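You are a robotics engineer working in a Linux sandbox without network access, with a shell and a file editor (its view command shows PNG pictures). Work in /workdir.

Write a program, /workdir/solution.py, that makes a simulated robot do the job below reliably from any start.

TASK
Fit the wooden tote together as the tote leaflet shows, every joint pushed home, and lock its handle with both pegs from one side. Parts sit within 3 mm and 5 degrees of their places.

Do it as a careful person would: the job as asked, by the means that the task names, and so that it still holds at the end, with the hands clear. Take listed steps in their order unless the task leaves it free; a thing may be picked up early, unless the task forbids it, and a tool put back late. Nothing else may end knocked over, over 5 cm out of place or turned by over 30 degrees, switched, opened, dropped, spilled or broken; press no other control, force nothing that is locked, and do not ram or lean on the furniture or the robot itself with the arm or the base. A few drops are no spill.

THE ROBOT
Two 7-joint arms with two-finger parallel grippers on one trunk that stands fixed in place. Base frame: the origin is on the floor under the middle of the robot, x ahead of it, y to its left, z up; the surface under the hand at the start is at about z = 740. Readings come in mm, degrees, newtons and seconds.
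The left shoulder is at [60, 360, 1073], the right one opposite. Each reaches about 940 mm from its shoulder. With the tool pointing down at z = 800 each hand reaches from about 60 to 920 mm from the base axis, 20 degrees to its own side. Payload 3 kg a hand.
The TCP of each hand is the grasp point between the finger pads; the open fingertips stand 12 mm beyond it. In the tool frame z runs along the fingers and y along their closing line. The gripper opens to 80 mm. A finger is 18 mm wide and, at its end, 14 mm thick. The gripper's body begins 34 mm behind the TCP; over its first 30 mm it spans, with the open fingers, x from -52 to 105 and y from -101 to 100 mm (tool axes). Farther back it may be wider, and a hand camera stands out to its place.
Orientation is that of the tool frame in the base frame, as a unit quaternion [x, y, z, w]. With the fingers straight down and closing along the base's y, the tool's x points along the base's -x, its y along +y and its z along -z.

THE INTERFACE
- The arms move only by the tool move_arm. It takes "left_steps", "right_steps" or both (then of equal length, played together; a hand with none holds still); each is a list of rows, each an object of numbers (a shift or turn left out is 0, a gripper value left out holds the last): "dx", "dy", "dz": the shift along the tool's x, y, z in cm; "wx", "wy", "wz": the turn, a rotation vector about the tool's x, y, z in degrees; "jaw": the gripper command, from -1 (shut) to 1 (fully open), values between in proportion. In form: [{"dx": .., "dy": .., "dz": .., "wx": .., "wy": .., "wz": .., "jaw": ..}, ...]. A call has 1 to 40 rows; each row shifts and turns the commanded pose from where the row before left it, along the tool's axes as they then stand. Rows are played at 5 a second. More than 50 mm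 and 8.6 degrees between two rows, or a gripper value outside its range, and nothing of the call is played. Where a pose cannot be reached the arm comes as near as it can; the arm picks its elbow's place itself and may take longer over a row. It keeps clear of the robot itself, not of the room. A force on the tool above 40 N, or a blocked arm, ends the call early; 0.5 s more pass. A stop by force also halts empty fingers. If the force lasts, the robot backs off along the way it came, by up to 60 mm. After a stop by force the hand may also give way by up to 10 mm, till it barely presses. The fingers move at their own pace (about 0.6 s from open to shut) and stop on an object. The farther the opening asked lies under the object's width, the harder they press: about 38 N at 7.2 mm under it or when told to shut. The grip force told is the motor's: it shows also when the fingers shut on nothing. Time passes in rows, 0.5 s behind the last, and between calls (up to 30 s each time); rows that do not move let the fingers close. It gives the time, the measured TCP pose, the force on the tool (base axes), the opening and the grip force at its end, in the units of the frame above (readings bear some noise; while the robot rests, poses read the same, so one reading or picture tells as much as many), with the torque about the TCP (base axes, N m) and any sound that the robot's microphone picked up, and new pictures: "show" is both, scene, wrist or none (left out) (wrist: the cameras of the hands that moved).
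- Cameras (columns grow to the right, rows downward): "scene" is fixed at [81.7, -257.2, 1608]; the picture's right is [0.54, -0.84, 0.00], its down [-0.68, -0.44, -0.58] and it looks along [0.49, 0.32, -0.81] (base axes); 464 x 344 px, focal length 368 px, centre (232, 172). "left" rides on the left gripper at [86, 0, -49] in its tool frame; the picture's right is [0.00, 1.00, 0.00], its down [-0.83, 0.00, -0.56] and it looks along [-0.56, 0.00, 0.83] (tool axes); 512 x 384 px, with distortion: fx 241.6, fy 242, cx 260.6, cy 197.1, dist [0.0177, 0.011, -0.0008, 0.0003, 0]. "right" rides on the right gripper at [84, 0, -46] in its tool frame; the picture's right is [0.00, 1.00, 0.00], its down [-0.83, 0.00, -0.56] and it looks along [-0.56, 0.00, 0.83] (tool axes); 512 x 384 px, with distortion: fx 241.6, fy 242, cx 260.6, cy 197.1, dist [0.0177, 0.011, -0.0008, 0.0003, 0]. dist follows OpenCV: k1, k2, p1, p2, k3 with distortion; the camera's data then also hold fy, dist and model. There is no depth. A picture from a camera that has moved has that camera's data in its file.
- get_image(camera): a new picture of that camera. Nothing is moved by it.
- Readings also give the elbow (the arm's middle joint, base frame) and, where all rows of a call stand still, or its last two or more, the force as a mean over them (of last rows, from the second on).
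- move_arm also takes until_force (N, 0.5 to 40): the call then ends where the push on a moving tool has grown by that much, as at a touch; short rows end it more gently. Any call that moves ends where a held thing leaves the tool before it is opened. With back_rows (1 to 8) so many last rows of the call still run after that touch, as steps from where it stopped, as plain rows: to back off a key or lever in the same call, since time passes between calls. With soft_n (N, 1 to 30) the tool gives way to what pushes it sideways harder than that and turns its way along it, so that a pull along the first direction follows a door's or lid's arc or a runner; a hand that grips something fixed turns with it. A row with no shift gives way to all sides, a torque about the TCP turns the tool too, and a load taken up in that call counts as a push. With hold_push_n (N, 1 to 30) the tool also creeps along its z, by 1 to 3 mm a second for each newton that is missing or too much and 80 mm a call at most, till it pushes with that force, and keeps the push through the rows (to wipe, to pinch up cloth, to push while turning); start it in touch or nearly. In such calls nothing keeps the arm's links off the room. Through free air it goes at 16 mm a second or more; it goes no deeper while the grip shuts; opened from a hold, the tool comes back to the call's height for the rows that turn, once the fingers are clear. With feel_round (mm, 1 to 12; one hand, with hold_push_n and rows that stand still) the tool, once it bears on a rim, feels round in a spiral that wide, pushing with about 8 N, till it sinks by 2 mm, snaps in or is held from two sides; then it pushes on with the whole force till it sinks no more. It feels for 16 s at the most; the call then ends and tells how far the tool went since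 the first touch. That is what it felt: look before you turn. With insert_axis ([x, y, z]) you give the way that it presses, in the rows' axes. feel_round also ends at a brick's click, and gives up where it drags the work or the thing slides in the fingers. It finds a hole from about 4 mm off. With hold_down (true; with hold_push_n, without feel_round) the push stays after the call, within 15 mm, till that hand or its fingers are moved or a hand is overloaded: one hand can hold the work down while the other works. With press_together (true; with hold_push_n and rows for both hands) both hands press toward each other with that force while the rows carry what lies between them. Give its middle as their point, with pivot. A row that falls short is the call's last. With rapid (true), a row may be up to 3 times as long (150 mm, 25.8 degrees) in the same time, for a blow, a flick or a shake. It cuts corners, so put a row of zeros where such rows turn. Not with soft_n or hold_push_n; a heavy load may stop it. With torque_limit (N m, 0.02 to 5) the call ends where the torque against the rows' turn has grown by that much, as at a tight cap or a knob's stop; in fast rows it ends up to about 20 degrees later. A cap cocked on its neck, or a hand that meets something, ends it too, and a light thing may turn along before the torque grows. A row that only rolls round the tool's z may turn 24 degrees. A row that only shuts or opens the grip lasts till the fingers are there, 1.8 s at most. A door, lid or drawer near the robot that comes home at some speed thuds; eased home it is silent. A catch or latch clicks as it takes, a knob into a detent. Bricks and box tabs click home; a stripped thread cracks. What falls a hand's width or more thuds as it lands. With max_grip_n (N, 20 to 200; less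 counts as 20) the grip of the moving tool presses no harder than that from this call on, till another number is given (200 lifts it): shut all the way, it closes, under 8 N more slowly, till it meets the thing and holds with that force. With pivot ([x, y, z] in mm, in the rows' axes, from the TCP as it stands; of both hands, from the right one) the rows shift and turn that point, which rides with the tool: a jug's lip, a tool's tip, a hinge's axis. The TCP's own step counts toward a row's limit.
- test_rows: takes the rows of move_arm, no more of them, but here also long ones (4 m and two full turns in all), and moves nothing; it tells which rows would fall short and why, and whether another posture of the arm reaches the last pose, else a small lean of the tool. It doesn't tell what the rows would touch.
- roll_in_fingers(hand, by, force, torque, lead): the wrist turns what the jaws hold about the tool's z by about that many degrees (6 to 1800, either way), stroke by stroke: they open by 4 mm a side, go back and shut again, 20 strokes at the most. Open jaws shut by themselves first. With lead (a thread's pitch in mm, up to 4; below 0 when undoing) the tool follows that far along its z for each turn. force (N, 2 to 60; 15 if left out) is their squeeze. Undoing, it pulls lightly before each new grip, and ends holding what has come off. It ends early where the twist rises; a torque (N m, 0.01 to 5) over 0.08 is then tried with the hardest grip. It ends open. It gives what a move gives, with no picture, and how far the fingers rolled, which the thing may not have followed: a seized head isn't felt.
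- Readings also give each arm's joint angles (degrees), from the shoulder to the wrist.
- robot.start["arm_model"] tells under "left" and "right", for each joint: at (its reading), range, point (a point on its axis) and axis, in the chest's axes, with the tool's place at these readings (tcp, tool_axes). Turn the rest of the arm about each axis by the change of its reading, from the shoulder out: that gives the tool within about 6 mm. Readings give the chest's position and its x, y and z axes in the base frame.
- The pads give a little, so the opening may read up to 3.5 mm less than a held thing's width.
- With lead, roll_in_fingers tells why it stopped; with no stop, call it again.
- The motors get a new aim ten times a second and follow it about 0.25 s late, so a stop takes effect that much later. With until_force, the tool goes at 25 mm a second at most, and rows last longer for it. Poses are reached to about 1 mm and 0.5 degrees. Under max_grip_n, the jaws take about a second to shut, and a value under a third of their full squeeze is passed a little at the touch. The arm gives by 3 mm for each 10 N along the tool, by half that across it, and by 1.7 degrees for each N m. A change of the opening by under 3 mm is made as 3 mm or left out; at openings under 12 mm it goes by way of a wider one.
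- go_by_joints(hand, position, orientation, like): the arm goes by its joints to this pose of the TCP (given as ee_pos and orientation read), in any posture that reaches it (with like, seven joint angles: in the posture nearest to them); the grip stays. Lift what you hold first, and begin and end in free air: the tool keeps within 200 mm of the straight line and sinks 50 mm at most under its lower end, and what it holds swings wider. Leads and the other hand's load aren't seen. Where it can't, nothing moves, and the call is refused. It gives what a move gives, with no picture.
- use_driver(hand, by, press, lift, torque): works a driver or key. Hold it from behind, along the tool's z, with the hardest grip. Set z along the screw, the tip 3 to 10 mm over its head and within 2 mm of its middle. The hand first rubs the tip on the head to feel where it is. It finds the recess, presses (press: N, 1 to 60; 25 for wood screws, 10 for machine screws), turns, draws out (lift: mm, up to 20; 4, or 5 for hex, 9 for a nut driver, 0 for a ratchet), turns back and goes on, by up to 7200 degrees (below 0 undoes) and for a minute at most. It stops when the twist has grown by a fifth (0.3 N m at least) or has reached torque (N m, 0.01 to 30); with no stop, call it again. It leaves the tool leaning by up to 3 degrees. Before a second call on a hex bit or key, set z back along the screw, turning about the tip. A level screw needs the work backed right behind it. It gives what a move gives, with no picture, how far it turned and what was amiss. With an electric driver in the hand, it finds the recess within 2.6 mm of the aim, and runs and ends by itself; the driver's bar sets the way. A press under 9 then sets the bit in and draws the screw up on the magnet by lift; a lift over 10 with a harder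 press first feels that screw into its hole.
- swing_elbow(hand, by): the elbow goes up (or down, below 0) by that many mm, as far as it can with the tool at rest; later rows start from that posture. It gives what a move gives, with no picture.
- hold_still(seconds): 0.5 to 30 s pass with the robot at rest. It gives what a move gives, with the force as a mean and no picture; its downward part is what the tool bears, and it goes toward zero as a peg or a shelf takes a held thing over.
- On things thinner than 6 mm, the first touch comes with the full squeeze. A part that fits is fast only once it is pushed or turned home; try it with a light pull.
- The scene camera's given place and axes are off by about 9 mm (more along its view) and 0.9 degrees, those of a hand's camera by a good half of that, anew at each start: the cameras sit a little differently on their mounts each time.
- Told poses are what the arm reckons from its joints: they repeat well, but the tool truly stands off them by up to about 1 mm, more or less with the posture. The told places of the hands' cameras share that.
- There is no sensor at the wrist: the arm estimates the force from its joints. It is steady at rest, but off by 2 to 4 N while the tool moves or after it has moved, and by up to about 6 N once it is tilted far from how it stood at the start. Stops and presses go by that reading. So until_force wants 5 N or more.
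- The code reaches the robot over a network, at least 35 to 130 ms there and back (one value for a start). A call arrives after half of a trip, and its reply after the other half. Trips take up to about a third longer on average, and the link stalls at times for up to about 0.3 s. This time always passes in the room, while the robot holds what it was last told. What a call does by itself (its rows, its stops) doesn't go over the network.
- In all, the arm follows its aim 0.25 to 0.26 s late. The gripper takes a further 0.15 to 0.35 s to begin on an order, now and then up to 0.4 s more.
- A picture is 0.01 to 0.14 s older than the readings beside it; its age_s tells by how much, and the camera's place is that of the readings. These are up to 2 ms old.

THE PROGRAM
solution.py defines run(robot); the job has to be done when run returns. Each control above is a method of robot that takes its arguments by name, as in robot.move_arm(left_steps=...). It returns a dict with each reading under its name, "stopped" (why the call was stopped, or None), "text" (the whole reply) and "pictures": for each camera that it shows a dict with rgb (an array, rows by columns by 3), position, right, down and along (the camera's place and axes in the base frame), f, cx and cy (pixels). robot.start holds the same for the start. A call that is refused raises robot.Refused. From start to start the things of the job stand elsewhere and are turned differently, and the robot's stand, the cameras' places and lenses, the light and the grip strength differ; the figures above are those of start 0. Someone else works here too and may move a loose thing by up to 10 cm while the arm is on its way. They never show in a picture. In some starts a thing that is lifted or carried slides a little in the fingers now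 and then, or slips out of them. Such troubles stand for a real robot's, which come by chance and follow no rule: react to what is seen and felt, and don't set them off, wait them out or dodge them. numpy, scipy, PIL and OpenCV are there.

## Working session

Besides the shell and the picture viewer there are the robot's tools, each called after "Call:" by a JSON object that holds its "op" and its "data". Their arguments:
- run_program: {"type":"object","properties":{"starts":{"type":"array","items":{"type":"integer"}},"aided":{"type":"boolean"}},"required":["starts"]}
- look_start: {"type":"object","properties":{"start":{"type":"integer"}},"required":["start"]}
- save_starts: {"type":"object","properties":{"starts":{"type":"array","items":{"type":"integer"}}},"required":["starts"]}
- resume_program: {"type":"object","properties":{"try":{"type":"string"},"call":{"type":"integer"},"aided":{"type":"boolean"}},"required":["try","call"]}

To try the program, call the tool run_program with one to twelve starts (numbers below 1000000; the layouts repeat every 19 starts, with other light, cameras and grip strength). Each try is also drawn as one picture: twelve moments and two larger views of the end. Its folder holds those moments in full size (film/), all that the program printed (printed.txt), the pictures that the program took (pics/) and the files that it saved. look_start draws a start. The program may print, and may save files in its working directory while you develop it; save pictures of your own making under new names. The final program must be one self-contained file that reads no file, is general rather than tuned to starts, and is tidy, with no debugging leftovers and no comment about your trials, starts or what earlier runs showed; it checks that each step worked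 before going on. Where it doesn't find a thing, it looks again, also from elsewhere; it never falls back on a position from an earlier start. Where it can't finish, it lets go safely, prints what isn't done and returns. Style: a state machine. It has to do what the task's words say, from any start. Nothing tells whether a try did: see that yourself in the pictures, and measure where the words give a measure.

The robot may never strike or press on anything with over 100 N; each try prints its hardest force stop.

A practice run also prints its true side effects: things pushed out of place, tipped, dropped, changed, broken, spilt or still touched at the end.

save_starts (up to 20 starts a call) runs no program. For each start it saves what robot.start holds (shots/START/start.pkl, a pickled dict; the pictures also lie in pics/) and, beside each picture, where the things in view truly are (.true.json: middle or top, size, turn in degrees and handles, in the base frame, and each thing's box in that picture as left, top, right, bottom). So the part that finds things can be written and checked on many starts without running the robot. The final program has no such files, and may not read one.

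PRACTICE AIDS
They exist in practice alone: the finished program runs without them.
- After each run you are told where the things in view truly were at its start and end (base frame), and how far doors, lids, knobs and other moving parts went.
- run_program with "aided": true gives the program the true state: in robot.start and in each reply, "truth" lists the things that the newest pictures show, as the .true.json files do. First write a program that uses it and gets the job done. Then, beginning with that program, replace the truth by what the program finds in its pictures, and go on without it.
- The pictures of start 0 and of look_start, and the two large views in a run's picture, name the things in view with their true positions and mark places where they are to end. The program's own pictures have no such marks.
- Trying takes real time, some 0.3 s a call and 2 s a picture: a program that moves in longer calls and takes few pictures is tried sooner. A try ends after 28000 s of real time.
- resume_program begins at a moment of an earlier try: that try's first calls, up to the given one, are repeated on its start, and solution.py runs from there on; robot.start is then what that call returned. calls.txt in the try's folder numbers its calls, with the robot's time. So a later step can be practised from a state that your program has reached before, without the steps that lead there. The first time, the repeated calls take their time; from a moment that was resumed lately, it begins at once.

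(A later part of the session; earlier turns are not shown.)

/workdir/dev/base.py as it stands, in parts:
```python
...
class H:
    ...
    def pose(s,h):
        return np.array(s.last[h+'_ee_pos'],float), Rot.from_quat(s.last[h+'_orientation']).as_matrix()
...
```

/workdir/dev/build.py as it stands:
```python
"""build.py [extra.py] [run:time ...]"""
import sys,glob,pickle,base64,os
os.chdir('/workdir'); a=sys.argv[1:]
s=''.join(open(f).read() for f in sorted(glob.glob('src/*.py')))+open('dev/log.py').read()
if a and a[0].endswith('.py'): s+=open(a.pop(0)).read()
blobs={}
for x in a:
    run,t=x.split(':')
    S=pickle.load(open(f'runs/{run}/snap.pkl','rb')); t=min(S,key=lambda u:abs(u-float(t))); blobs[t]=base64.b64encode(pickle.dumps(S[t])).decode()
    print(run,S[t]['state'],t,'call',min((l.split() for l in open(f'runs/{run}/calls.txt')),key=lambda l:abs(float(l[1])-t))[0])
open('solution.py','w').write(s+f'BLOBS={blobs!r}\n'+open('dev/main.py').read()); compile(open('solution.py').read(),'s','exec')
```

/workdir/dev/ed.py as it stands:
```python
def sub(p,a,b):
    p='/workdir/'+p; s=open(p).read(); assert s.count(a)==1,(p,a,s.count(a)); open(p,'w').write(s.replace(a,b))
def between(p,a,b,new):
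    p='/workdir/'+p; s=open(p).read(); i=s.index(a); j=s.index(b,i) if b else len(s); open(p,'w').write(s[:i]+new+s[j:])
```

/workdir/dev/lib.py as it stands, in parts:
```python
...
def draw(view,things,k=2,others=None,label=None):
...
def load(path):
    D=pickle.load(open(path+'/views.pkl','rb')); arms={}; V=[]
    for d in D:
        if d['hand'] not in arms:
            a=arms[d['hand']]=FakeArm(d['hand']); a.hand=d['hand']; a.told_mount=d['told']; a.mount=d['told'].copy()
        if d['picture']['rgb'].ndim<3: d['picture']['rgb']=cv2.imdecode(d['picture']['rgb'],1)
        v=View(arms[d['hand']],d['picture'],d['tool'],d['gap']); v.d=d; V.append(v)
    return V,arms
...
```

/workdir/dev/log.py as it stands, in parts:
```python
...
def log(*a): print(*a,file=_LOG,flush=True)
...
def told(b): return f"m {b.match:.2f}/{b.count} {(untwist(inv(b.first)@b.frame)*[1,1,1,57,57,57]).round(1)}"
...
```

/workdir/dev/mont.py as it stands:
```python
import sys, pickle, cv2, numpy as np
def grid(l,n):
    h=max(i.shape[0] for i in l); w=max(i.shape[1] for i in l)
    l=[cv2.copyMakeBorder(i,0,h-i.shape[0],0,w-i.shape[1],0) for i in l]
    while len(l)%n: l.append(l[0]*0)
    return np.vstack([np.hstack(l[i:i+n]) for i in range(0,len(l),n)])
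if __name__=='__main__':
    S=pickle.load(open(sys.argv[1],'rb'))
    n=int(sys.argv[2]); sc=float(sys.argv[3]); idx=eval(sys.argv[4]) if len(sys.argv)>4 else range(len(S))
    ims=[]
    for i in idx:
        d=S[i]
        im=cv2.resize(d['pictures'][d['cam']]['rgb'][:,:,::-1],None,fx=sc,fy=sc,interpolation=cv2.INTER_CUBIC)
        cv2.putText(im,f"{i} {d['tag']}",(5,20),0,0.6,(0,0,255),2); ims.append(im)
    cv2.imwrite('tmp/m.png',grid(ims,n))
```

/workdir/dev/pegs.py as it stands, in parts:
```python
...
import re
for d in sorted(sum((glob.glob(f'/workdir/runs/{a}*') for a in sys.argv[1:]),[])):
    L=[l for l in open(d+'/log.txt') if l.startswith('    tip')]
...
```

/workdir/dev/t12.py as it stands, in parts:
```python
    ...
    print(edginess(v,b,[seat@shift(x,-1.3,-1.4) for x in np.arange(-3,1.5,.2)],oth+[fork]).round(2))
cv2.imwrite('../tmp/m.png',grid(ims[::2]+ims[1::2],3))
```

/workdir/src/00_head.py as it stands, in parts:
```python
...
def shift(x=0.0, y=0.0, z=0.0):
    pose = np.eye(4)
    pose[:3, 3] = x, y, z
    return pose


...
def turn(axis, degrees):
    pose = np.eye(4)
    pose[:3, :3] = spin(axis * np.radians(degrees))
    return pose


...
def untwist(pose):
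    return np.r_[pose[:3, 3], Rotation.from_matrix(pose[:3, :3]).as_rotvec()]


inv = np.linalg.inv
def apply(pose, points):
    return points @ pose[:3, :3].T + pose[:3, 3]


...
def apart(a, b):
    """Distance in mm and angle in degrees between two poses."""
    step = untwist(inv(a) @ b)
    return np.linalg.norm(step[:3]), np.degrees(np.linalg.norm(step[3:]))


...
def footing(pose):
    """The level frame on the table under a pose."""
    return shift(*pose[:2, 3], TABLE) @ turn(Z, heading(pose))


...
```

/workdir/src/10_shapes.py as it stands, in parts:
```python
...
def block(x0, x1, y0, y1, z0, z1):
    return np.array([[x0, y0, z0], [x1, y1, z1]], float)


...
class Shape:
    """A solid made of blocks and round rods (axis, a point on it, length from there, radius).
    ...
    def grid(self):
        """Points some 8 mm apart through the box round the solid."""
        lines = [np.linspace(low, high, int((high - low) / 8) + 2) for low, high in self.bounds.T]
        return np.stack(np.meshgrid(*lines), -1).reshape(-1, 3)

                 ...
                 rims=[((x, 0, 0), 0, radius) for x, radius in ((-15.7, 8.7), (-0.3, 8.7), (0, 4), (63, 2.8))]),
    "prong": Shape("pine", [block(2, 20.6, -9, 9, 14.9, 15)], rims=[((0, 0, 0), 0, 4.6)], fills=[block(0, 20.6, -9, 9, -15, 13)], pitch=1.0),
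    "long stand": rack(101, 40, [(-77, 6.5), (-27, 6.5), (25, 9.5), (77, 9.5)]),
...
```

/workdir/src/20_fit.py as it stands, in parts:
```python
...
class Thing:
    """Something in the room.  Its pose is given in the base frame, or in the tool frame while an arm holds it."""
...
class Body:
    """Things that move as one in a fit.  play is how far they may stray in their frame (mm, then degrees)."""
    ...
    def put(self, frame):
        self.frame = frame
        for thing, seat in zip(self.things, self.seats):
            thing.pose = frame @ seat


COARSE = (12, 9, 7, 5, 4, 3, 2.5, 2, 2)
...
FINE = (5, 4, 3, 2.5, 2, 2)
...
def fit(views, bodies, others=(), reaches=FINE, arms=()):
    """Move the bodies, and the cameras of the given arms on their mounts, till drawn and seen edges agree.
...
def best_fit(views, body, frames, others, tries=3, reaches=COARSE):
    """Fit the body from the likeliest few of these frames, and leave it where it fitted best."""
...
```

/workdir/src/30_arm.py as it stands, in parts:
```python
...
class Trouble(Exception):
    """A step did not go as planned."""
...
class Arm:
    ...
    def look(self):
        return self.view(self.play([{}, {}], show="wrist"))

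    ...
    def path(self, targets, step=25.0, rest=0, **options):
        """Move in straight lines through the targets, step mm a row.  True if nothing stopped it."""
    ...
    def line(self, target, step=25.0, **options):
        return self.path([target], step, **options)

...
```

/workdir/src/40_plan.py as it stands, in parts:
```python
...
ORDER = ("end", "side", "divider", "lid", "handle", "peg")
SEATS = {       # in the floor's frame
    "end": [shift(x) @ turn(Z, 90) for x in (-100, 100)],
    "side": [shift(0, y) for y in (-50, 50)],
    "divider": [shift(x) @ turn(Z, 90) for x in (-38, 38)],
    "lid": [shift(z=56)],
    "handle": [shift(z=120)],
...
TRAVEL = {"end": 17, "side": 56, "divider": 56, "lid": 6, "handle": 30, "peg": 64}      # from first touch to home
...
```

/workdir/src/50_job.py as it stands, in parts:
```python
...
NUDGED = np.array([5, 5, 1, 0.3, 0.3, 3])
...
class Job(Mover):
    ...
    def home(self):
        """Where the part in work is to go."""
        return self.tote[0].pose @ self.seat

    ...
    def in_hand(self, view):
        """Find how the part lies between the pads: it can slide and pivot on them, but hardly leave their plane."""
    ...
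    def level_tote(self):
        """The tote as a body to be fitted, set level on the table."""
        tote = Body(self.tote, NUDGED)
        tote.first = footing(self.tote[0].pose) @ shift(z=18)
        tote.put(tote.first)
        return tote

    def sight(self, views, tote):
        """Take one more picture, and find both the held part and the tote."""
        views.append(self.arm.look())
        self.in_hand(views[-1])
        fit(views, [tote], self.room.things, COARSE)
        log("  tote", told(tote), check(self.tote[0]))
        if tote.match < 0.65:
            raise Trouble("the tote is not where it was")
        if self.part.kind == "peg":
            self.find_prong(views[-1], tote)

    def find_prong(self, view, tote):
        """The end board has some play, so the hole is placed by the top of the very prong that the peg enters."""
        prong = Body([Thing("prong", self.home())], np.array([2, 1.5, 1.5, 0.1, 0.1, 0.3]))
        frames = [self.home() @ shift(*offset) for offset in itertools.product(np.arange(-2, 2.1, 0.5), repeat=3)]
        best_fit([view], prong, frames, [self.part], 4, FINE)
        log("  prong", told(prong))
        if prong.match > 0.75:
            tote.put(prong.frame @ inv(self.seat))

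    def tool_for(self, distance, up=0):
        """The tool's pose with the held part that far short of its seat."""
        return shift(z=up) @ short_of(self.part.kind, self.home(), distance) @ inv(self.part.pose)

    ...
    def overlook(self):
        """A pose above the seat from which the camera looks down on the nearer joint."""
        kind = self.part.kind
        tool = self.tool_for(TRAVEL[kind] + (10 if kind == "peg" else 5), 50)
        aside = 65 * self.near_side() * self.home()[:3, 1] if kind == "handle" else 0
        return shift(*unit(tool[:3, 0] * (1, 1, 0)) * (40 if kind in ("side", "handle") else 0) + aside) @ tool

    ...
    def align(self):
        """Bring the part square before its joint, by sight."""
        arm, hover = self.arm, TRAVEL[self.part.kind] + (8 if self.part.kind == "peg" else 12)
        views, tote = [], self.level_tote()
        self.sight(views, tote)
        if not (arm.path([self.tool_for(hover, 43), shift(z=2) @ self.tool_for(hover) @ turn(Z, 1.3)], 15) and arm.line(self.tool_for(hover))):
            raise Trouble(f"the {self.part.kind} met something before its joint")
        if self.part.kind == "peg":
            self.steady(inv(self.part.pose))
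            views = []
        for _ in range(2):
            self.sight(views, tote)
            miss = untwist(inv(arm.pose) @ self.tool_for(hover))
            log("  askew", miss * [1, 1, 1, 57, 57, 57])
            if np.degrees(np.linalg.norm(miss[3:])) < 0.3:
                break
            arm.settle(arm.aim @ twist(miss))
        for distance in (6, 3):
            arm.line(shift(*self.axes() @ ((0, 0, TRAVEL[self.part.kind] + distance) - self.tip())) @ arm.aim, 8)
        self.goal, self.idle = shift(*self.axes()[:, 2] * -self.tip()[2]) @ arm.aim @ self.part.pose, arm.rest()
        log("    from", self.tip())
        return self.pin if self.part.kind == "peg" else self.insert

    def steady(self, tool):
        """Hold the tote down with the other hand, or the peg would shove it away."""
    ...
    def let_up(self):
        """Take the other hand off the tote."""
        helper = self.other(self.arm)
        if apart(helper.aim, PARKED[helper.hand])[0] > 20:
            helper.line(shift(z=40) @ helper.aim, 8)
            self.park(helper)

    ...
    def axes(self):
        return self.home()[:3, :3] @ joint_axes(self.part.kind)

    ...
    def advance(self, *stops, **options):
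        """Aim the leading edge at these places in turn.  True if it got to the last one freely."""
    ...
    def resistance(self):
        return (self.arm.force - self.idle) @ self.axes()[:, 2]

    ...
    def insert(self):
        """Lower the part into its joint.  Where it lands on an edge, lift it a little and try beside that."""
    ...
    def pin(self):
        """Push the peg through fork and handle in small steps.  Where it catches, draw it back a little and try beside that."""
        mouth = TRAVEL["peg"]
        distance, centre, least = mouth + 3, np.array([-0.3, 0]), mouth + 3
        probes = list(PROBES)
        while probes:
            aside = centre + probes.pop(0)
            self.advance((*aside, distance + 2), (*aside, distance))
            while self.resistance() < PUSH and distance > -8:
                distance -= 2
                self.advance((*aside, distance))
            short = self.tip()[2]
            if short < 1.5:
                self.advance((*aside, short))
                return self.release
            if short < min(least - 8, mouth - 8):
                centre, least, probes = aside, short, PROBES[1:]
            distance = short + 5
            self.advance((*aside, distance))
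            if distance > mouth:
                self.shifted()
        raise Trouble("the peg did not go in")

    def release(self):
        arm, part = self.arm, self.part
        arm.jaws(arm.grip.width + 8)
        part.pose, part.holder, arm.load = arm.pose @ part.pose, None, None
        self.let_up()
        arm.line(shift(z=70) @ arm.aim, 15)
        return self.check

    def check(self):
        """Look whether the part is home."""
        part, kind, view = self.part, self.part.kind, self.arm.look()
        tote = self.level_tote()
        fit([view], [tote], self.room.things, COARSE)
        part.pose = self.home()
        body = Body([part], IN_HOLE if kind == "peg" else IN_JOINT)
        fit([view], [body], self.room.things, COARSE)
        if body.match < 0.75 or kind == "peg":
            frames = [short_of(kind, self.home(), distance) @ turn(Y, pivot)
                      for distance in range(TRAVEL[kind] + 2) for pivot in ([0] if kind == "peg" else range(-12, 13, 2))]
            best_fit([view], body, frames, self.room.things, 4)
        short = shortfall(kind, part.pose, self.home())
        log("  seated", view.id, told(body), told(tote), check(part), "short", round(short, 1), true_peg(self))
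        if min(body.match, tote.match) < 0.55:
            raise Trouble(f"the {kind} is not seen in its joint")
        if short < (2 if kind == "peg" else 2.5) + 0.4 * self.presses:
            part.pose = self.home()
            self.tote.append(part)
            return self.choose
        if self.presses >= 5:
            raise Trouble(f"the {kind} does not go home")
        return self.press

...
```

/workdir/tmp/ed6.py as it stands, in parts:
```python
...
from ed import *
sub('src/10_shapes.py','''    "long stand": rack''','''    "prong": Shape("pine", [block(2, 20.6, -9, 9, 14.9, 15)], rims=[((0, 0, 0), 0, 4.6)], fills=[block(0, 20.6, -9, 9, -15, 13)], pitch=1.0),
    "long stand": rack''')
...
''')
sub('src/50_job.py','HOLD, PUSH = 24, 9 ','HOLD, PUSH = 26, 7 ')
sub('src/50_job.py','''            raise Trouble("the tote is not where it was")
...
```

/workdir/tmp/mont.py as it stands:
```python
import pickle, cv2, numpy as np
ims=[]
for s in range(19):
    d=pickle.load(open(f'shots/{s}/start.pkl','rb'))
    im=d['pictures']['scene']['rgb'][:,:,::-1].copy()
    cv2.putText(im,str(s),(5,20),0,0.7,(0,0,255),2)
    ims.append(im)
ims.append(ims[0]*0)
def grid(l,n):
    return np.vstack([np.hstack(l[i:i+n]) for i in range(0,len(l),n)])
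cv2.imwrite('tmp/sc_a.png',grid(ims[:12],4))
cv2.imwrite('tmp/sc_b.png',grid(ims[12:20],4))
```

```bash
cd /workdir; cut -c1-150 runs/041_start42/log.txt | head -150
```

```text
== choose t=473.9 real=1
choose peg left 3.1 ((-12.0, 0, 0), 180, 0, 0, 0) 0
== bring t=473.9 real=4
== align t=481.5 real=9
  in hand 0 m 0.89/102 [-0.5 -0.2  0.2  0.  -0.9 -0.1] 16.8
  tote m 0.82/279 [-0.8 -1.   1.2 -0.1  0.1 -0. ] true-est [-0.3  0.7 -1.2]
  prong m 0.87/75 [-1.8  0.4 -1.3 -0.   0.   0. ]
  hold 2.5 [590.88  -0.74 908.  ] yaw -17.00 tilt [-36.74  -0.01]
  bears 13.3 [-8.4 -3.5 31.2] 3.7
  in hand 1 m 0.86/102 [-0.4 -0.2  0.3  0.  -1.  -0.1] 16.8
  tote m 0.69/206 [-0.9 -0.8  1.1 -0.1  0.   0. ] true-est [-0.2  0.9 -1.1]
  prong m 0.89/54 [-1.4  0.7 -1.3 -0.  -0.  -0.2]
  askew [ 0.55 -0.05  0.26 -0.11 -0.2  -0.18]
    from [-0.19  0.22 68.05]
== pin t=507.1 real=42
     [-0.3  0.  67. ] [ 0.01 -0.36 66.4 ] [-0.  -0.3 -0. ] -0.6
     [-0.3  0.  65. ] [ 0.41 -0.36 64.77] [-0.3 -0.1  0.1] -0.2
     [-0.3  0.  63. ] [ 0.   -0.14 62.66] [-0.3 -0.2  0.2] -0.2
     [-0.3  0.  61. ] [-0.1  -0.07 60.68] [0.2 0.2 0.8] 0.1
     [-0.3  0.  59. ] [-0.4  -0.16 59.4 ] [-1.6  0.4  2.8] 1.7
     [-0.3  0.  57. ] [-0.11 -0.4  56.35] [-0.2  0.5  0.6] -0.4
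     [-0.3  0.  55. ] [-0.01 -0.32 54.37] [-0.1  0.7  0.7] -0.3
     [-0.3  0.  53. ] [-0.01 -0.33 52.6 ] [ 0.  -0.1  1.1] 0.1
     [-0.3  0.  51. ] [ 0.08 -0.41 50.9 ] [ 0.5 -0.1  1.1] 0.4
     [-0.3  0.  49. ] [-0.02 -0.61 48.91] [ 0.  -0.2  1.3] 0.5
     [-0.3  0.  47. ] [ 0.48 -0.33 47.01] [ 0.5 -0.3  1. ] 0.5
     [-0.3  0.  45. ] [-0.03 -0.46 44.95] [ 0.7 -0.   1. ] 0.4
     [-0.3  0.  43. ] [ 0.27 -0.39 42.98] [ 0.1 -0.3  0.7] 0.3
     [-0.3  0.  41. ] [ 0.07 -0.3  40.57] [ 0.6 -0.2  0.5] -0.2
     [-0.3  0.  39. ] [ 0.22 -0.23 38.87] [ 0.5 -0.5  0.8] 0.2
     [-0.3  0.  37. ] [ 0.22 -0.37 36.96] [ 0.7 -0.5  0.6] 0.2
     [-0.3  0.  35. ] [ 0.32 -0.36 34.9 ] [ 0.3 -0.7  0.5] 0.1
     [-0.3  0.  33. ] [ 0.41 -0.28 32.64] [-0.1 -1.2  0.9] 0.1
     [-0.3  0.  31. ] [-0.15 -0.41 30.59] [ 1.  -0.8  0. ] -0.4
     [-0.3  0.  29. ] [ 0.21 -0.54 28.39] [ 0.6 -0.7  0.3] -0.5
     [-0.3  0.  27. ] [ 0.41 -0.48 26.84] [ 0.6 -1.1  0.5] 0.1
     [-0.3  0.  25. ] [ 0.3  -0.4  24.72] [ 0.1 -1.   0.8] 0.1
     [-0.3  0.  23. ] [ 0.24 -0.26 22.31] [-0.7 -2.   1.2] -0.1
     [-0.3  0.  21. ] [ 0.68 -0.19 20.32] [-0.3 -1.6  0.2] -0.6
     [-0.3  0.  19. ] [ 0.58 -0.11 18.34] [-0.2 -1.1  1. ] -0.2
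     [-0.3  0.  17. ] [ 0.38  0.11 16.23] [-0.3 -1.2  1.4] -0.1
     [-0.3  0.  15. ] [ 0.43 -0.25 14.52] [-0.  -2.4 -0.2] -0.6
     [-0.3  0.  13. ] [ 0.57 -0.04 12.69] [-0.2 -1.8  1.1] 0.2
     [-0.3  0.  11. ] [ 0.67 -0.11 10.98] [-0.7 -1.5 -0.7] -0.3
     [-0.3  0.   9. ] [ 0.67 -0.17  8.58] [-0.4 -1.4  0.4] -0.2
     [-0.3  0.   7. ] [ 0.56 -0.24  6.73] [ 0.1 -1.5 -0.2] -0.4
     [-0.3  0.   5. ] [ 0.46 -0.29  4.33] [-0.4 -3.3  0.4] -0.5
     [-0.3  0.   3. ] [ 0.75 -0.15  2.56] [ 0.3 -2.5 -1.2] -1.0
     [-0.3  0.   1. ] [ 0.81 -0.21  0.44] [ 0.2 -1.5 -0.3] -0.7
     [-0.3  0.  -1. ] [ 0.81 -0.35 -1.34] [-0.3 -1.3 -0. ] -0.4
     [-0.3  0.  -3. ] [ 0.8  -0.2  -3.53] [-1.1 -1.1  0. ] -0.5
     [-0.3  0.  -5. ] [ 0.76 -0.18 -4.09] [-1.  -0.7  4.5] 3.1
     [-0.3  0.  -7. ] [ 0.6  -0.33 -5.22] [-1.  -1.7  6.4] 4.9
     [-0.3  0.  -9. ] [ 0.86 -0.17 -6.14] [1.3 1.2 7.9] 6.6
     [-0.3   0.   -6.14] [ 0.54 -0.12 -5.78] [ 0.4 -0.8  2.9] 1.8
== release t=554.7 real=122
== check t=565.2 real=129
  seated 2 m 0.53/38 [-0.  0. -0.  0.  0.  0.] m 0.65/625 [-0.5 -5.   1.7 -1.3  0.  -0.4] true-est [ 3.3  2.3 -2.3] short 1.0 TRUE short -1 end [ 0.4 
Trouble: the peg is not seen in its joint
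== recover t=566.2 real=130
== search t=570.2 real=132
  find floor m 0.81/6044 [ 0.   1.5 -1.6  1.3 -0.   0.1] true-est [ 0.3  0.4 -0.1]
  find long stand m 0.90/1695 [ 0.1 -0.1 -0.2 -0.  -0.  -0. ] 
  find short stand m 0.91/1145 [ 0.1  0.3 -0.4 -0.  -0.   0. ] true-est [0.1 0.1 0.8]
  find peg rest m 0.90/782 [ 0.   0.4 -0.5  0.   0.  -0.1] true-est [ 0.9 -0.3 -0.1]
  refit peg m 0.78/167 [ 2.8  0.1 -1.2 -0.  -3.3  1.1] true-est [ 1.6  0.  -2.5]
  refit peg m 0.80/296 [ 0.5 -0.6 -1.8 -0.  -1.1  0.8] true-est [1.  0.2 1.8]
== choose t=599.6 real=149
== press t=599.6 real=149
  press left
  hold 2.1 [593.78   1.17 908.1 ] yaw -17.50 tilt [-36.8   -0.03]
  bears 13.3 [-10.5  -4.1  31.3] 4.9
    STOP left stopped in row 8 (left hand): the force on the tool changed by as much as was asked; the commanded pose now lies on the row's line, as f
    pressed [3.3  0.27 0.32] [0.3 0.3 1. ]
== check t=642.2 real=180
  seated 9 m 1.00/23 [ 0.  0.  0. -0.  0. -0.] m 0.77/491 [-0.4 -2.3  0.4 -0.   0.5 -0.6] true-est [ 0.7  0.6 -0.5] short -0.7 TRUE short -0 end [-0.3
== choose t=643.1 real=181
choose peg right 6.5 ((-12.0, 0, 0), 180, 0, 0, 0) 0
== fetch t=643.1 real=182
  see peg 10 m 0.89/118 [ 0.8  0.9  3.4 -0.   0.4 -0.8] true-est [ 0.1 -0.3 -1.5]
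  see peg 11 m 0.91/232 [-0.1 -0.3 -0.4  0.   0.8 -0. ] true-est [ 0.3 -0.  -0.8]
  gap 16.8 [ 0.3 -0.7  2.5]
  in hand 12 m 0.90/103 [-0.5 -0.   0.3 -0.  -0.7 -0.1] 16.8
  stand m 0.97/116 [ 0.1 -0.4  0.1  0.  -0.  -0.2]
== bring t=665.2 real=194
== align t=669.3 real=201
  in hand 13 m 0.93/103 [-0.5 -0.1 -0.3  0.  -1.4 -0. ] 16.8
  tote m 0.87/278 [ 1.1  0.4 -0.4  0.1 -0.2 -0.1] true-est [ 0.3 -0.4  0.4]
  prong m 0.94/71 [-1.6 -0.4  6.4 -0.  -0.  -0. ]
  hold 3.1 [533.21  68.97 914.17] yaw 101.94 tilt [-36.69  -0.18]
  bears 17.8 [-7.3  0.1 28. ] 0.4
  in hand 14 m 0.88/103 [-0.5 -0.1 -0.4 -0.  -1.4  0. ] 16.8
  tote m 0.88/189 [ 0.9  0.3  0.6 -0.3 -0.3 -0.2] true-est [ 0.1 -0.4 -0.6]
  prong m 0.87/54 [-0.9 -0.1  0.2  0.  -0.   0. ]
  askew [ 0.19  0.08  6.89 -0.08  0.2  -0.28]
  in hand 15 m 0.83/103 [-0.4 -0.1 -0.  -0.  -1.   0. ] 16.8
  tote m 0.86/375 [ 0.9  0.2  0.6 -0.4 -0.3 -0.1] true-est [ 0.  -0.5 -0.6]
  prong m 0.83/51 [-0.6 -0.8 -1.9  0.  -0.   0.1]
  askew [ 0.06  1.09  1.94 -0.03 -0.18  0.13]
    from [-0.19 -0.01 66.87]
== pin t=699.9 real=277
     [-0.3  0.  67. ] [-0.89 -0.06 67.72] [ 0.6  0.3 -0.3] 0.6
     [-0.3  0.  65. ] [-0.5  -0.1  65.88] [-0.2  0.9 -0.1] 0.8
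     [-0.3  0.  63. ] [-0.81 -0.1  63.33] [-0.1  0.4  0.4] 0.5
     [-0.3  0.  61. ] [-0.13 -0.06 61.41] [-0.1  1.1 -0. ] 0.4
     [-0.3  0.  59. ] [-0.63 -0.37 60.98] [0.  1.6 4.8] 4.3
     [-0.3  0.  57. ] [-0.74 -0.38 59.92] [0.8 0.8 7.7] 6.6
     [-0.3   0.   64.92] [-0.26  0.16 65.33] [-0.6  1.3 -1.7] -0.4
  in hand 16 m 0.81/90 [-1.9 -0.   1.  -0.  -0.   0. ] 16.8
     [-1.4   0.   64.92] [-1.1  -0.07 65.22] [ 0.6  0.8 -0.2] 0.2
     [-1.4   0.   62.92] [-0.81 -0.05 63.59] [-0.3  0.7  0.6] 1.0
     [-1.4   0.   60.92] [-0.92 -0.14 61.39] [0.4 0.1 2.2] 1.5
     [-1.4   0.   58.92] [-0.77 -0.2  61.17] [1.  0.3 6.7] 5.4
     [-1.4   0.   56.92] [-1.02 -0.37 59.18] [0.7 1.  8.9] 6.5
     [-1.4   0.   64.18] [-0.71  0.26 64.38] [ 0.5  0.8 -1. ] -0.3
  in hand 17 m 0.93/73 [-2.4 -0.   1.2 -0.   0.4  0. ] 16.8
     [ 0.8   0.   64.18] [ 0.9  -0.23 64.42] [0.8 1.3 0.3] 0.4
     [ 0.8   0.   62.18] [ 1.29 -0.22 62.93] [0.7 0.6 0.8] 1.1
     [ 0.8   0.   60.18] [ 1.17  0.27 60.62] [0.2 0.2 0.9] 0.8
     [ 0.8   0.   58.18] [ 1.75  0.46 58.57] [0.2 0.2 0.9] 0.8
     [ 0.8   0.   56.18] [ 1.54  0.16 56.29] [1.  0.1 1.5] 0.8
     [ 0.8   0.   54.18] [ 0.93  0.25 54.6 ] [ 1.6 -0.2  1.3] 1.0
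     [ 0.8   0.   52.18] [ 1.12  0.15 52.54] [1.3 0.1 2.1] 1.3
     [ 0.8   0.   50.18] [ 1.5   0.26 50.7 ] [1.2 0.  1.8] 1.4
     [ 0.8   0.   48.18] [ 0.69  0.14 48.93] [ 1.8 -0.2  0.7] 1.1
     [ 0.8   0.   46.18] [ 1.08 -0.01 46.65] [0.3 0.5 0.8] 0.9
     [ 0.8   0.   44.18] [ 1.37 -0.04 44.66] [-0.3  0.8  0.6] 0.8
     [ 0.8   0.   42.18] [ 1.25  0.49 42.71] [0.5 1.  1.1] 1.1
     [ 0.8   0.   40.18] [ 1.34  0.1  40.92] [0.3 1.  1.6] 1.5
     [ 0.8   0.   38.18] [ 1.64  0.36 38.81] [-0.7  2.   1.6] 1.4
     [ 0.8   0.   36.18] [ 1.32 -0.23 36.65] [-0.4  1.2  0.8] 0.8
     [ 0.8   0.   34.18] [ 1.7   0.01 34.96] [0.2 1.5 0.8] 1.2
     [ 0.8   0.   32.18] [ 1.69  0.22 32.49] [0.2 1.2 0.6] 0.6
     [ 0.8   0.   30.18] [ 1.11  0.24 30.73] [1.2 1.5 1.8] 1.4
     [ 0.8   0.   28.18] [ 1.06  0.05 29.02] [0.2 1.3 1.7] 1.6
     [ 0.8   0.   26.18] [ 1.55 -0.05 27.1 ] [0.2 0.3 1.7] 1.7
     [ 0.8   0.   24.18] [ 1.32  0.54 24.16] [ 0.3 -0.7  1.2] 0.5
     [ 0.8   0.   22.18] [ 1.42  0.43 22.38] [ 0.4 -0.6  1. ] 0.7
     [ 0.8   0.   20.18] [ 1.61  0.52 20.68] [-0.1 -0.7  0.6] 0.8
     [ 0.8   0.   18.18] [ 1.41  0.62 18.99] [-0.9 -0.8  0.9] 1.2
     [ 0.8   0.   16.18] [ 1.49 -0.26 16.96] [-0.6 -0.3 -0.5] 0.5
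     [ 0.8   0.   14.18] [ 1.38  0.44 14.59] [-0.7 -0.1  0.8] 0.8
     [ 0.8   0.   12.18] [ 1.27  0.62 12.55] [-0.4  0.9  1. ] 0.8
     [ 0.8   0.   10.18] [ 1.56  0.38 10.62] [-0.8  0.   0.8] 0.8
     [0.8  0.   8.18] [1.34 0.35 8.64] [-1.   0.8  0.3] 0.6
     [0.8  0.   6.18] [1.38 0.23 7.  ] [-0.4  0.8  0.9] 1.2
     [0.8  0.   4.18] [1.42 0.27 4.95] [-0.3  0.5  1.3] 1.4
     [0.8  0.   2.18] [1.45 0.11 2.81] [-0.4  0.4  0.8] 1.0
     [0.8  0.   0.18] [ 1.76  0.62 -0.06] [ 1.3 -1.1  0.1] -0.2
     [ 0.8   0.   -1.82] [ 1.76  0.28 -1.5 ] [1.8 0.3 0.7] 0.7
```

```bash
cd /workdir/dev; cat > t20.py <<'E'
from lib import *
ims=[]
for a in sys.argv[1:]:
    run,i=a.split(':'); V,A=load('/workdir/runs/'+run)
    v=V[int(i)]; v.arm.mount=v.d['mount']; T=[Thing(k_,p) for k_,p in v.d['things']]
    peg=min((t for t in T if t.kind=='peg'),key=lambda t:apart(t.pose,v.tool)[0])
    floor=footing(T[0].pose)@shift(z=18); tote=Body([t for t in T if t.kind in ORDER[:-1]+('floor',)],NUDGED); tote.first=floor; tote.put(floor); fit([v],[tote],T,COARSE)
    seat=min((tote.frame@s for s in SEATS['peg']),key=lambda s:apart(s,peg.pose)[0]+apart(s,peg.pose)[1])
    prong = Body([Thing("prong", seat)], np.array([2, 1.5, 1.5, 0.1, 0.1, 0.3]))
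    frames = [seat @ shift(*offset) for offset in itertools.product(np.arange(-2, 2.1, 0.5), repeat=3)]
    best_fit([v], prong, frames, [peg], 4, FINE)
    print(a,round(prong.match,2),prong.count,untwist(inv(prong.first)@prong.frame)[:3],'z',prong.frame[2,3].round(2))
    ims.append(draw(v,[prong.things[0],peg],3,label=a)[:450,400:1100])
cv2.imwrite('../tmp/m.png',grid(ims,3))
E
python t20.py 041_start42:0 041_start42:1 041_start42:13 041_start42:14 041_start42:15 040_start42:9
```

```text
041_start42:0 0.89 73 [-1.81  0.31 -1.03] z 877.96
041_start42:1 0.89 54 [-1.45  0.64 -1.2 ] z 877.73
041_start42:13 0.94 71 [-1.6  -0.44  6.37] z 883.61
041_start42:14 0.87 54 [-0.96 -0.09  0.24] z 878.12
041_start42:15 0.81 52 [-1.16 -0.08  0.28] z 877.89
040_start42:9 1.0 68 [-1.22 -0.21 -2.35] z 877.44
```

View /workdir/tmp/m.png

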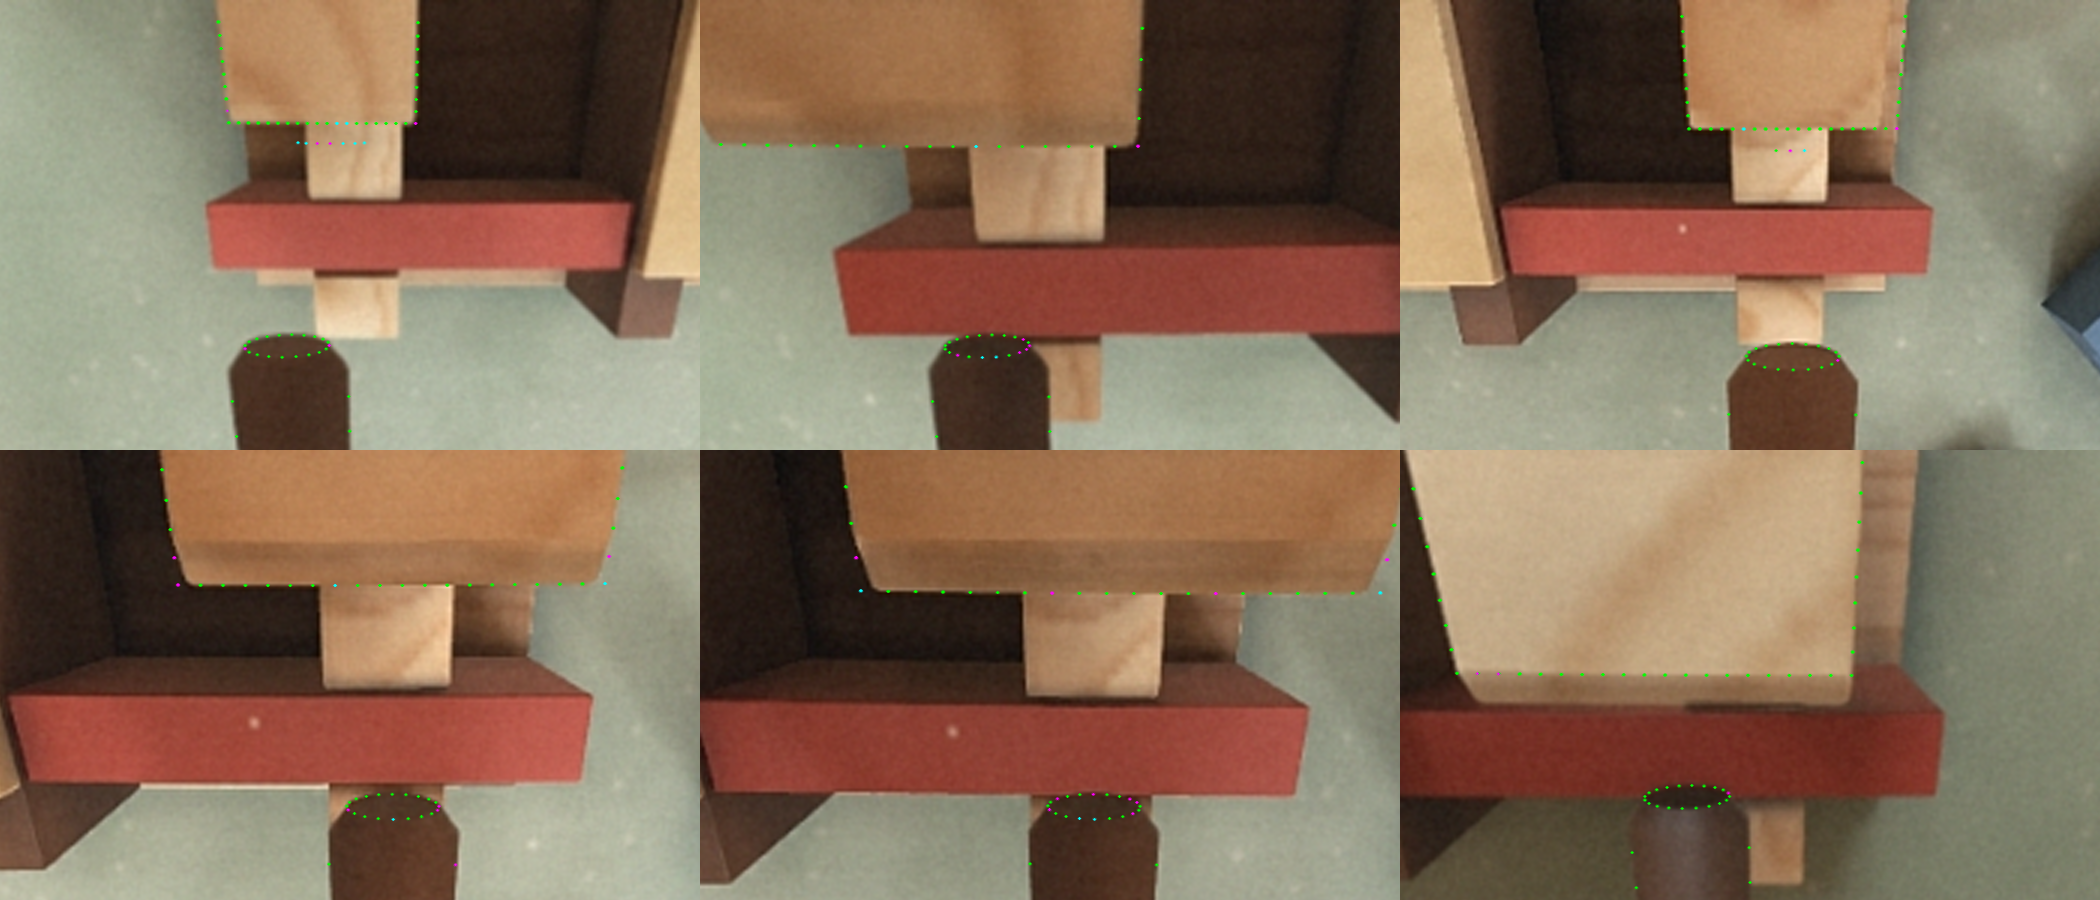

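```bash
cd /workdir; cat > tmp/ed7.py <<'E'
import sys; sys.path.insert(0,'/workdir/dev')
from ed import *
sub('src/10_shapes.py','''[block(2, 20.6, -9, 9, 14.9, 15)], rims=[((0, 0, 0), 0, 4.6)], fills=[block(0, 20.6, -9, 9, -15, 13)], pitch=1.0),''','''[block(2, 20.6, -9, 9, 14.9, 15), block(0, 0.1, -9, 9, 12.9, 13)], pitch=1.0),''')
between('src/50_job.py','        prong = Body([Thing("prong"','        log("  prong"','''        seat = footing(self.home()) @ shift(z=18 + self.seat[2, 3])
        prong = Body([Thing("prong", seat)], np.array([2, 1.5, 0.5, 0.1, 0.1, 0.3]))
        frames = [seat @ shift(x, y, z) for x in np.arange(-2, 2.1, 0.25) for y in np.arange(-2.5, 2.6, 0.25) for z in (-0.8, 0, 0.8)]
        best_fit([view], prong, frames, [self.part], 4, FINE[2:])
''')
sub('src/50_job.py','if prong.match > 0.75:','if prong.match > 0.6:')
E
python tmp/ed7.py; cd dev; cat > t20.py <<'E'
from lib import *
ims=[]
for run in sys.argv[1:]:
  V,A=load('/workdir/runs/'+run)
  for i,v in enumerate(V):
    v.arm.mount=v.d['mount']; T=[Thing(k_,p) for k_,p in v.d['things']]
    if not T or v.d['gap']>20: continue
    peg=min((t for t in T if t.kind=='peg'),key=lambda t:apart(t.pose,v.tool)[0])
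    if apart(peg.pose,v.tool)[0]>20: continue
    floor=footing(T[0].pose)@shift(z=18)
    seat=min((floor@s for s in SEATS['peg']),key=lambda s:apart(s,peg.pose)[0]+apart(s,peg.pose)[1]); o=apply(inv(seat),peg.pose[:3,3])
    if not(-78<o[0]<-69 and abs(o[1])<10 and o[2]<10): continue
    tote=Body([t for t in T if t.kind in ORDER[:-1]+('floor',)],NUDGED); tote.first=floor; tote.put(floor); fit([v],[tote],T,COARSE)
    seat=tote.frame@inv(floor)@seat; seat=footing(seat)@shift(z=138)
    prong = Body([Thing("prong", seat)], np.array([2, 1.5, 0.5, 0.1, 0.1, 0.3]))
    frames = [seat @ shift(x, y, z) for x in np.arange(-2, 2.1, 0.25) for y in np.arange(-2.5, 2.6, 0.25) for z in (-0.8, 0, 0.8)]
    best_fit([v], prong, frames, [peg], 4, FINE[2:])
    print(run,i,round(prong.match,2),prong.count,untwist(inv(prong.first)@prong.frame)[:3],prong.frame[:3,3])
    ims.append(draw(v,[prong.things[0],peg],1.5,label=run+':%d'%i)[:220,150:600])
cv2.imwrite('../tmp/m.png',grid(ims[:24],4))
E
python t20.py 041_start42 040_start42 039_start43 039_start47 039_start48 2>&1 | head -40
```

```text
041_start42 1 0.7 130 [ 0.4   0.69 -0.38] [470.75  86.46 877.62]
041_start42 14 0.69 126 [ 0.86 -0.49 -1.11] [608.87 -58.88 876.89]
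041_start42 15 0.64 132 [ 0.73 -0.15 -0.12] [609.03 -58.49 877.88]
040_start42 8 0.75 146 [ 0.42 -0.15 -0.5 ] [514.  126.  877.5]
040_start42 9 0.68 146 [ 0.47 -0.2  -0.57] [514.11 125.57 877.43]
039_start43 68 0.58 110 [0.54 0.25 0.06] [510.73  85.49 878.06]
039_start43 69 0.61 114 [0.56 0.25 0.19] [510.48  85.51 878.19]
039_start43 85 0.76 150 [-0.43 -0.41  0.21] [679.83 181.95 878.21]
039_start43 86 0.78 100 [-2.27 -0.45  0.14] [680.24 180.32 878.14]
039_start47 68 0.88 71 [ 1.75 -0.17 -0.93] [399.61 221.72 877.07]
039_start47 69 0.0 0 [ 1.75 -0.5  -0.8 ] [399.12 221.67 877.2 ]
039_start48 81 0.53 84 [-0.63  0.71 -1.18] [556.87 145.18 876.82]
039_start48 82 0.46 88 [-0.94  0.85  0.78] [556.93 145.03 878.78]
039_start48 104 0.5 88 [-0.23 -2.3  -0.18] [365.92 106.9  877.82]
039_start48 105 0.53 88 [-0.93 -1.61 -0.8 ] [365.83 106.23 877.2 ]
```

View /workdir/tmp/m.png

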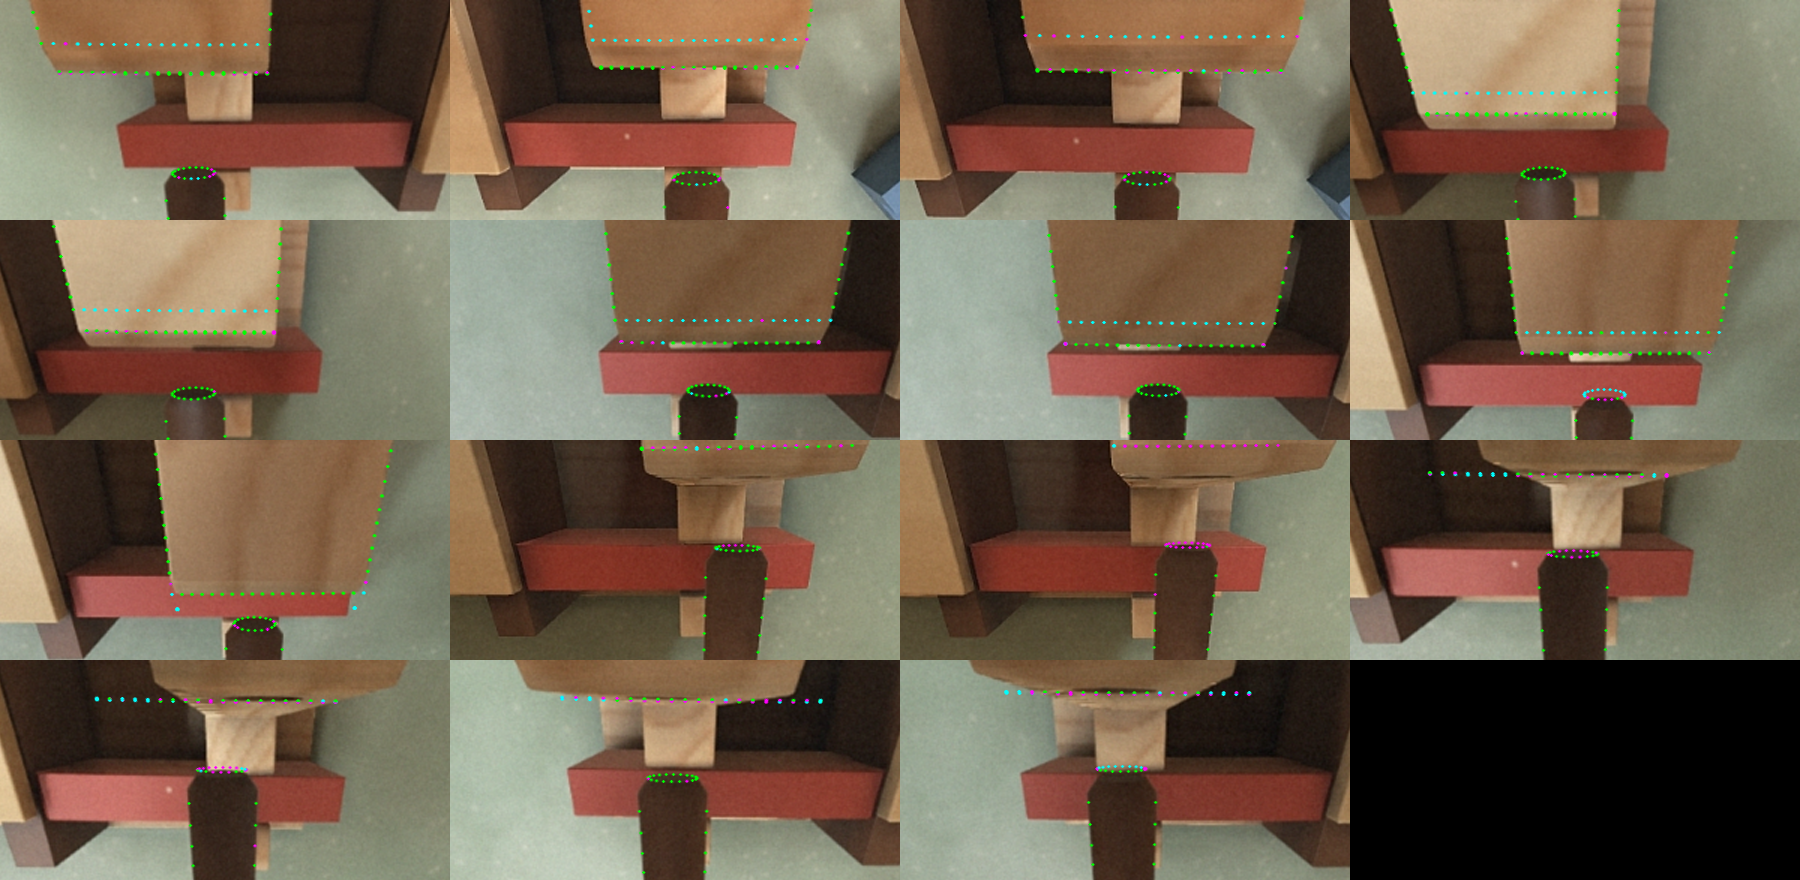

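```bash
cd /workdir; cat > tmp/ed8.py <<'E'
import sys; sys.path.insert(0,'/workdir/dev')
from ed import *
sub('src/10_shapes.py','''    "prong": Shape("pine", [block(2, 20.6, -9, 9, 14.9, 15), block(0, 0.1, -9, 9, 12.9, 13)], pitch=1.0),''','''    "fork top": Shape("pine", [block(0.2, 20.6, -9, 9, 14.9, 15), block(39.4, 59.8, -9, 9, 14.9, 15)], pitch=1.5),''')
between('src/50_job.py','''        if self.part.kind == "peg":
            self.find_prong''','    def tool_for','''
    def find_fork(self, tote):
        """An end board has some play, so the hole is placed by the top of the very fork that the peg enters."""
        view, seat = self.arm.look(), footing(self.home()) @ shift(z=18 + self.seat[2, 3])
        fork = Body([Thing("fork top", seat)], np.array([2, 1.5, 0.1, 0.05, 0.05, 0.3]))
        frames = [seat @ shift(x, y) for x, y in itertools.product(np.arange(-4, 4.1, 0.25), repeat=2)]
        best_fit([view], fork, frames, [self.part], 4, FINE[2:])
        log("  fork", view.id, told(fork))
        tote.put((fork.frame if fork.match > 0.6 else seat) @ inv(self.seat))

''')
sub('src/50_job.py','TRAVEL[kind] + (10 if kind == "peg" else 5), 50)','TRAVEL[kind] + (-14 if kind == "peg" else 5), 50)')
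between('src/50_job.py','        arm, hover = self.arm, TRAVEL','            miss = untwist','''        arm, peg = self.arm, self.part.kind == "peg"
        views, tote, hover = [], self.level_tote(), TRAVEL[self.part.kind] + (8 if peg else 12)
        self.sight(views, tote)
        if peg:
            self.steady(inv(self.part.pose))
            self.find_fork(tote)
        if not (arm.path([self.tool_for(hover, 43), shift(z=2) @ self.tool_for(hover) @ turn(Z, 1.3)], 15) and arm.line(self.tool_for(hover))):
            raise Trouble(f"the {self.part.kind} met something before its joint")
        for _ in range(2):
            if peg:
                self.in_hand(arm.look())
            else:
                self.sight(views, tote)
''')
sub('src/50_job.py','return self.pin if self.part.kind == "peg" else self.insert','return self.pin if peg else self.insert')
sub('src/50_job.py','''        fit(views, [tote], self.room.things, COARSE)
        log("  tote", told(tote), check(self.tote[0]))
        if tote.match < 0.65:
            raise Trouble("the tote is not where it was")
''','''        self.find_tote(views, tote)

    def find_tote(self, views, tote):
        """Fit the tote where it was, or else as it may have been nudged."""
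        before = tote.frame
        fit(views, [tote], self.room.things, COARSE)
        if tote.match < 0.75:
            nudges = [before @ shift(x, y) @ turn(Z, yaw) for x, y in itertools.product(range(-10, 11, 2), repeat=2) for yaw in range(-4, 5)]
            best_fit(views[-1:], tote, [tote.frame, *nudges], self.room.things, 4)
        log("  tote", told(tote), check(self.tote[0]))
        if tote.match < 0.65:
            raise Trouble("the tote is not where it was")
''')
sub('src/50_job.py','''        tote = self.level_tote()
        fit([view], [tote], self.room.things, COARSE)
        part.pose = self.home()
''','''        self.find_tote([view], self.level_tote())
        part.pose = self.home()
''')
sub('src/50_job.py','''told(body), told(tote), check(part), "short"''','''told(body), check(part), "short"''')
sub('src/50_job.py','''        if min(body.match, tote.match) < 0.55:
''','''        if body.match < 0.55:
            part.pose = self.home()
''')
sub('src/50_job.py','''                distance -= 2
''','''                distance -= 2 if self.resistance() > 2 or distance > mouth - 6 or distance < 4 else 3.5
''')
sub('src/50_job.py','''                self.advance((*aside, short))
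''','''                self.advance((*aside, short + 1.5))
''')
sub('src/50_job.py','''None, None
        self.let_up()
        arm.line(shift(z=70) @ arm.aim, 15)
''','''None, None
        if part.kind == "peg":
            arm.line(shift(*8 * self.axes()[:, 2]) @ arm.aim, 8)
            self.let_up()
        arm.line(shift(z=70) @ arm.aim, 15)
''')
sub('src/50_job.py','np.array([-0.3, 0]), mouth + 3','np.zeros(2), mouth + 3')
E
python tmp/ed8.py; python dev/build.py; sed -n '140,200p' runs/041_start42/log.txt | cut -c1-150
```

```text
     [ 0.8   0.   18.18] [ 1.41  0.62 18.99] [-0.9 -0.8  0.9] 1.2
     [ 0.8   0.   16.18] [ 1.49 -0.26 16.96] [-0.6 -0.3 -0.5] 0.5
     [ 0.8   0.   14.18] [ 1.38  0.44 14.59] [-0.7 -0.1  0.8] 0.8
     [ 0.8   0.   12.18] [ 1.27  0.62 12.55] [-0.4  0.9  1. ] 0.8
     [ 0.8   0.   10.18] [ 1.56  0.38 10.62] [-0.8  0.   0.8] 0.8
     [0.8  0.   8.18] [1.34 0.35 8.64] [-1.   0.8  0.3] 0.6
     [0.8  0.   6.18] [1.38 0.23 7.  ] [-0.4  0.8  0.9] 1.2
     [0.8  0.   4.18] [1.42 0.27 4.95] [-0.3  0.5  1.3] 1.4
     [0.8  0.   2.18] [1.45 0.11 2.81] [-0.4  0.4  0.8] 1.0
     [0.8  0.   0.18] [ 1.76  0.62 -0.06] [ 1.3 -1.1  0.1] -0.2
     [ 0.8   0.   -1.82] [ 1.76  0.28 -1.5 ] [1.8 0.3 0.7] 0.7
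     [ 0.8   0.   -3.82] [ 1.61  0.23 -3.2 ] [ 0.2 -0.   0.3] 0.8
     [ 0.8   0.   -5.82] [ 1.8   0.15 -4.2 ] [2.3 1.2 4. ] 3.5
     [ 0.8   0.   -7.82] [ 1.72  0.17 -4.62] [2.5 1.1 9.2] 7.6
     [ 0.8   0.   -4.62] [ 1.94  0.3  -4.33] [1.3 0.3 0.1] 0.4
== release t=763.2 real=458
== check t=773.0 real=466
  seated 18 m 0.86/35 [ 0.  0.  0.  0.  0. -0.] m 0.73/580 [ 0.  -2.9 -0.1 -0.1 -0.1  0.6] true-est [ 1.   0.  -0.7] short -1.4 TRUE short -0 end [ 0.
== choose t=774.0 real=468
== finish t=774.0 real=468
END 780.8
```

```bash
cd /workdir; sed -i 's/while self.resistance() < PUSH and distance > -8:/while self.resistance() < PUSH and distance > -12:/' src/50_job.py; python dev/build.py
```

```text
(no output)
```

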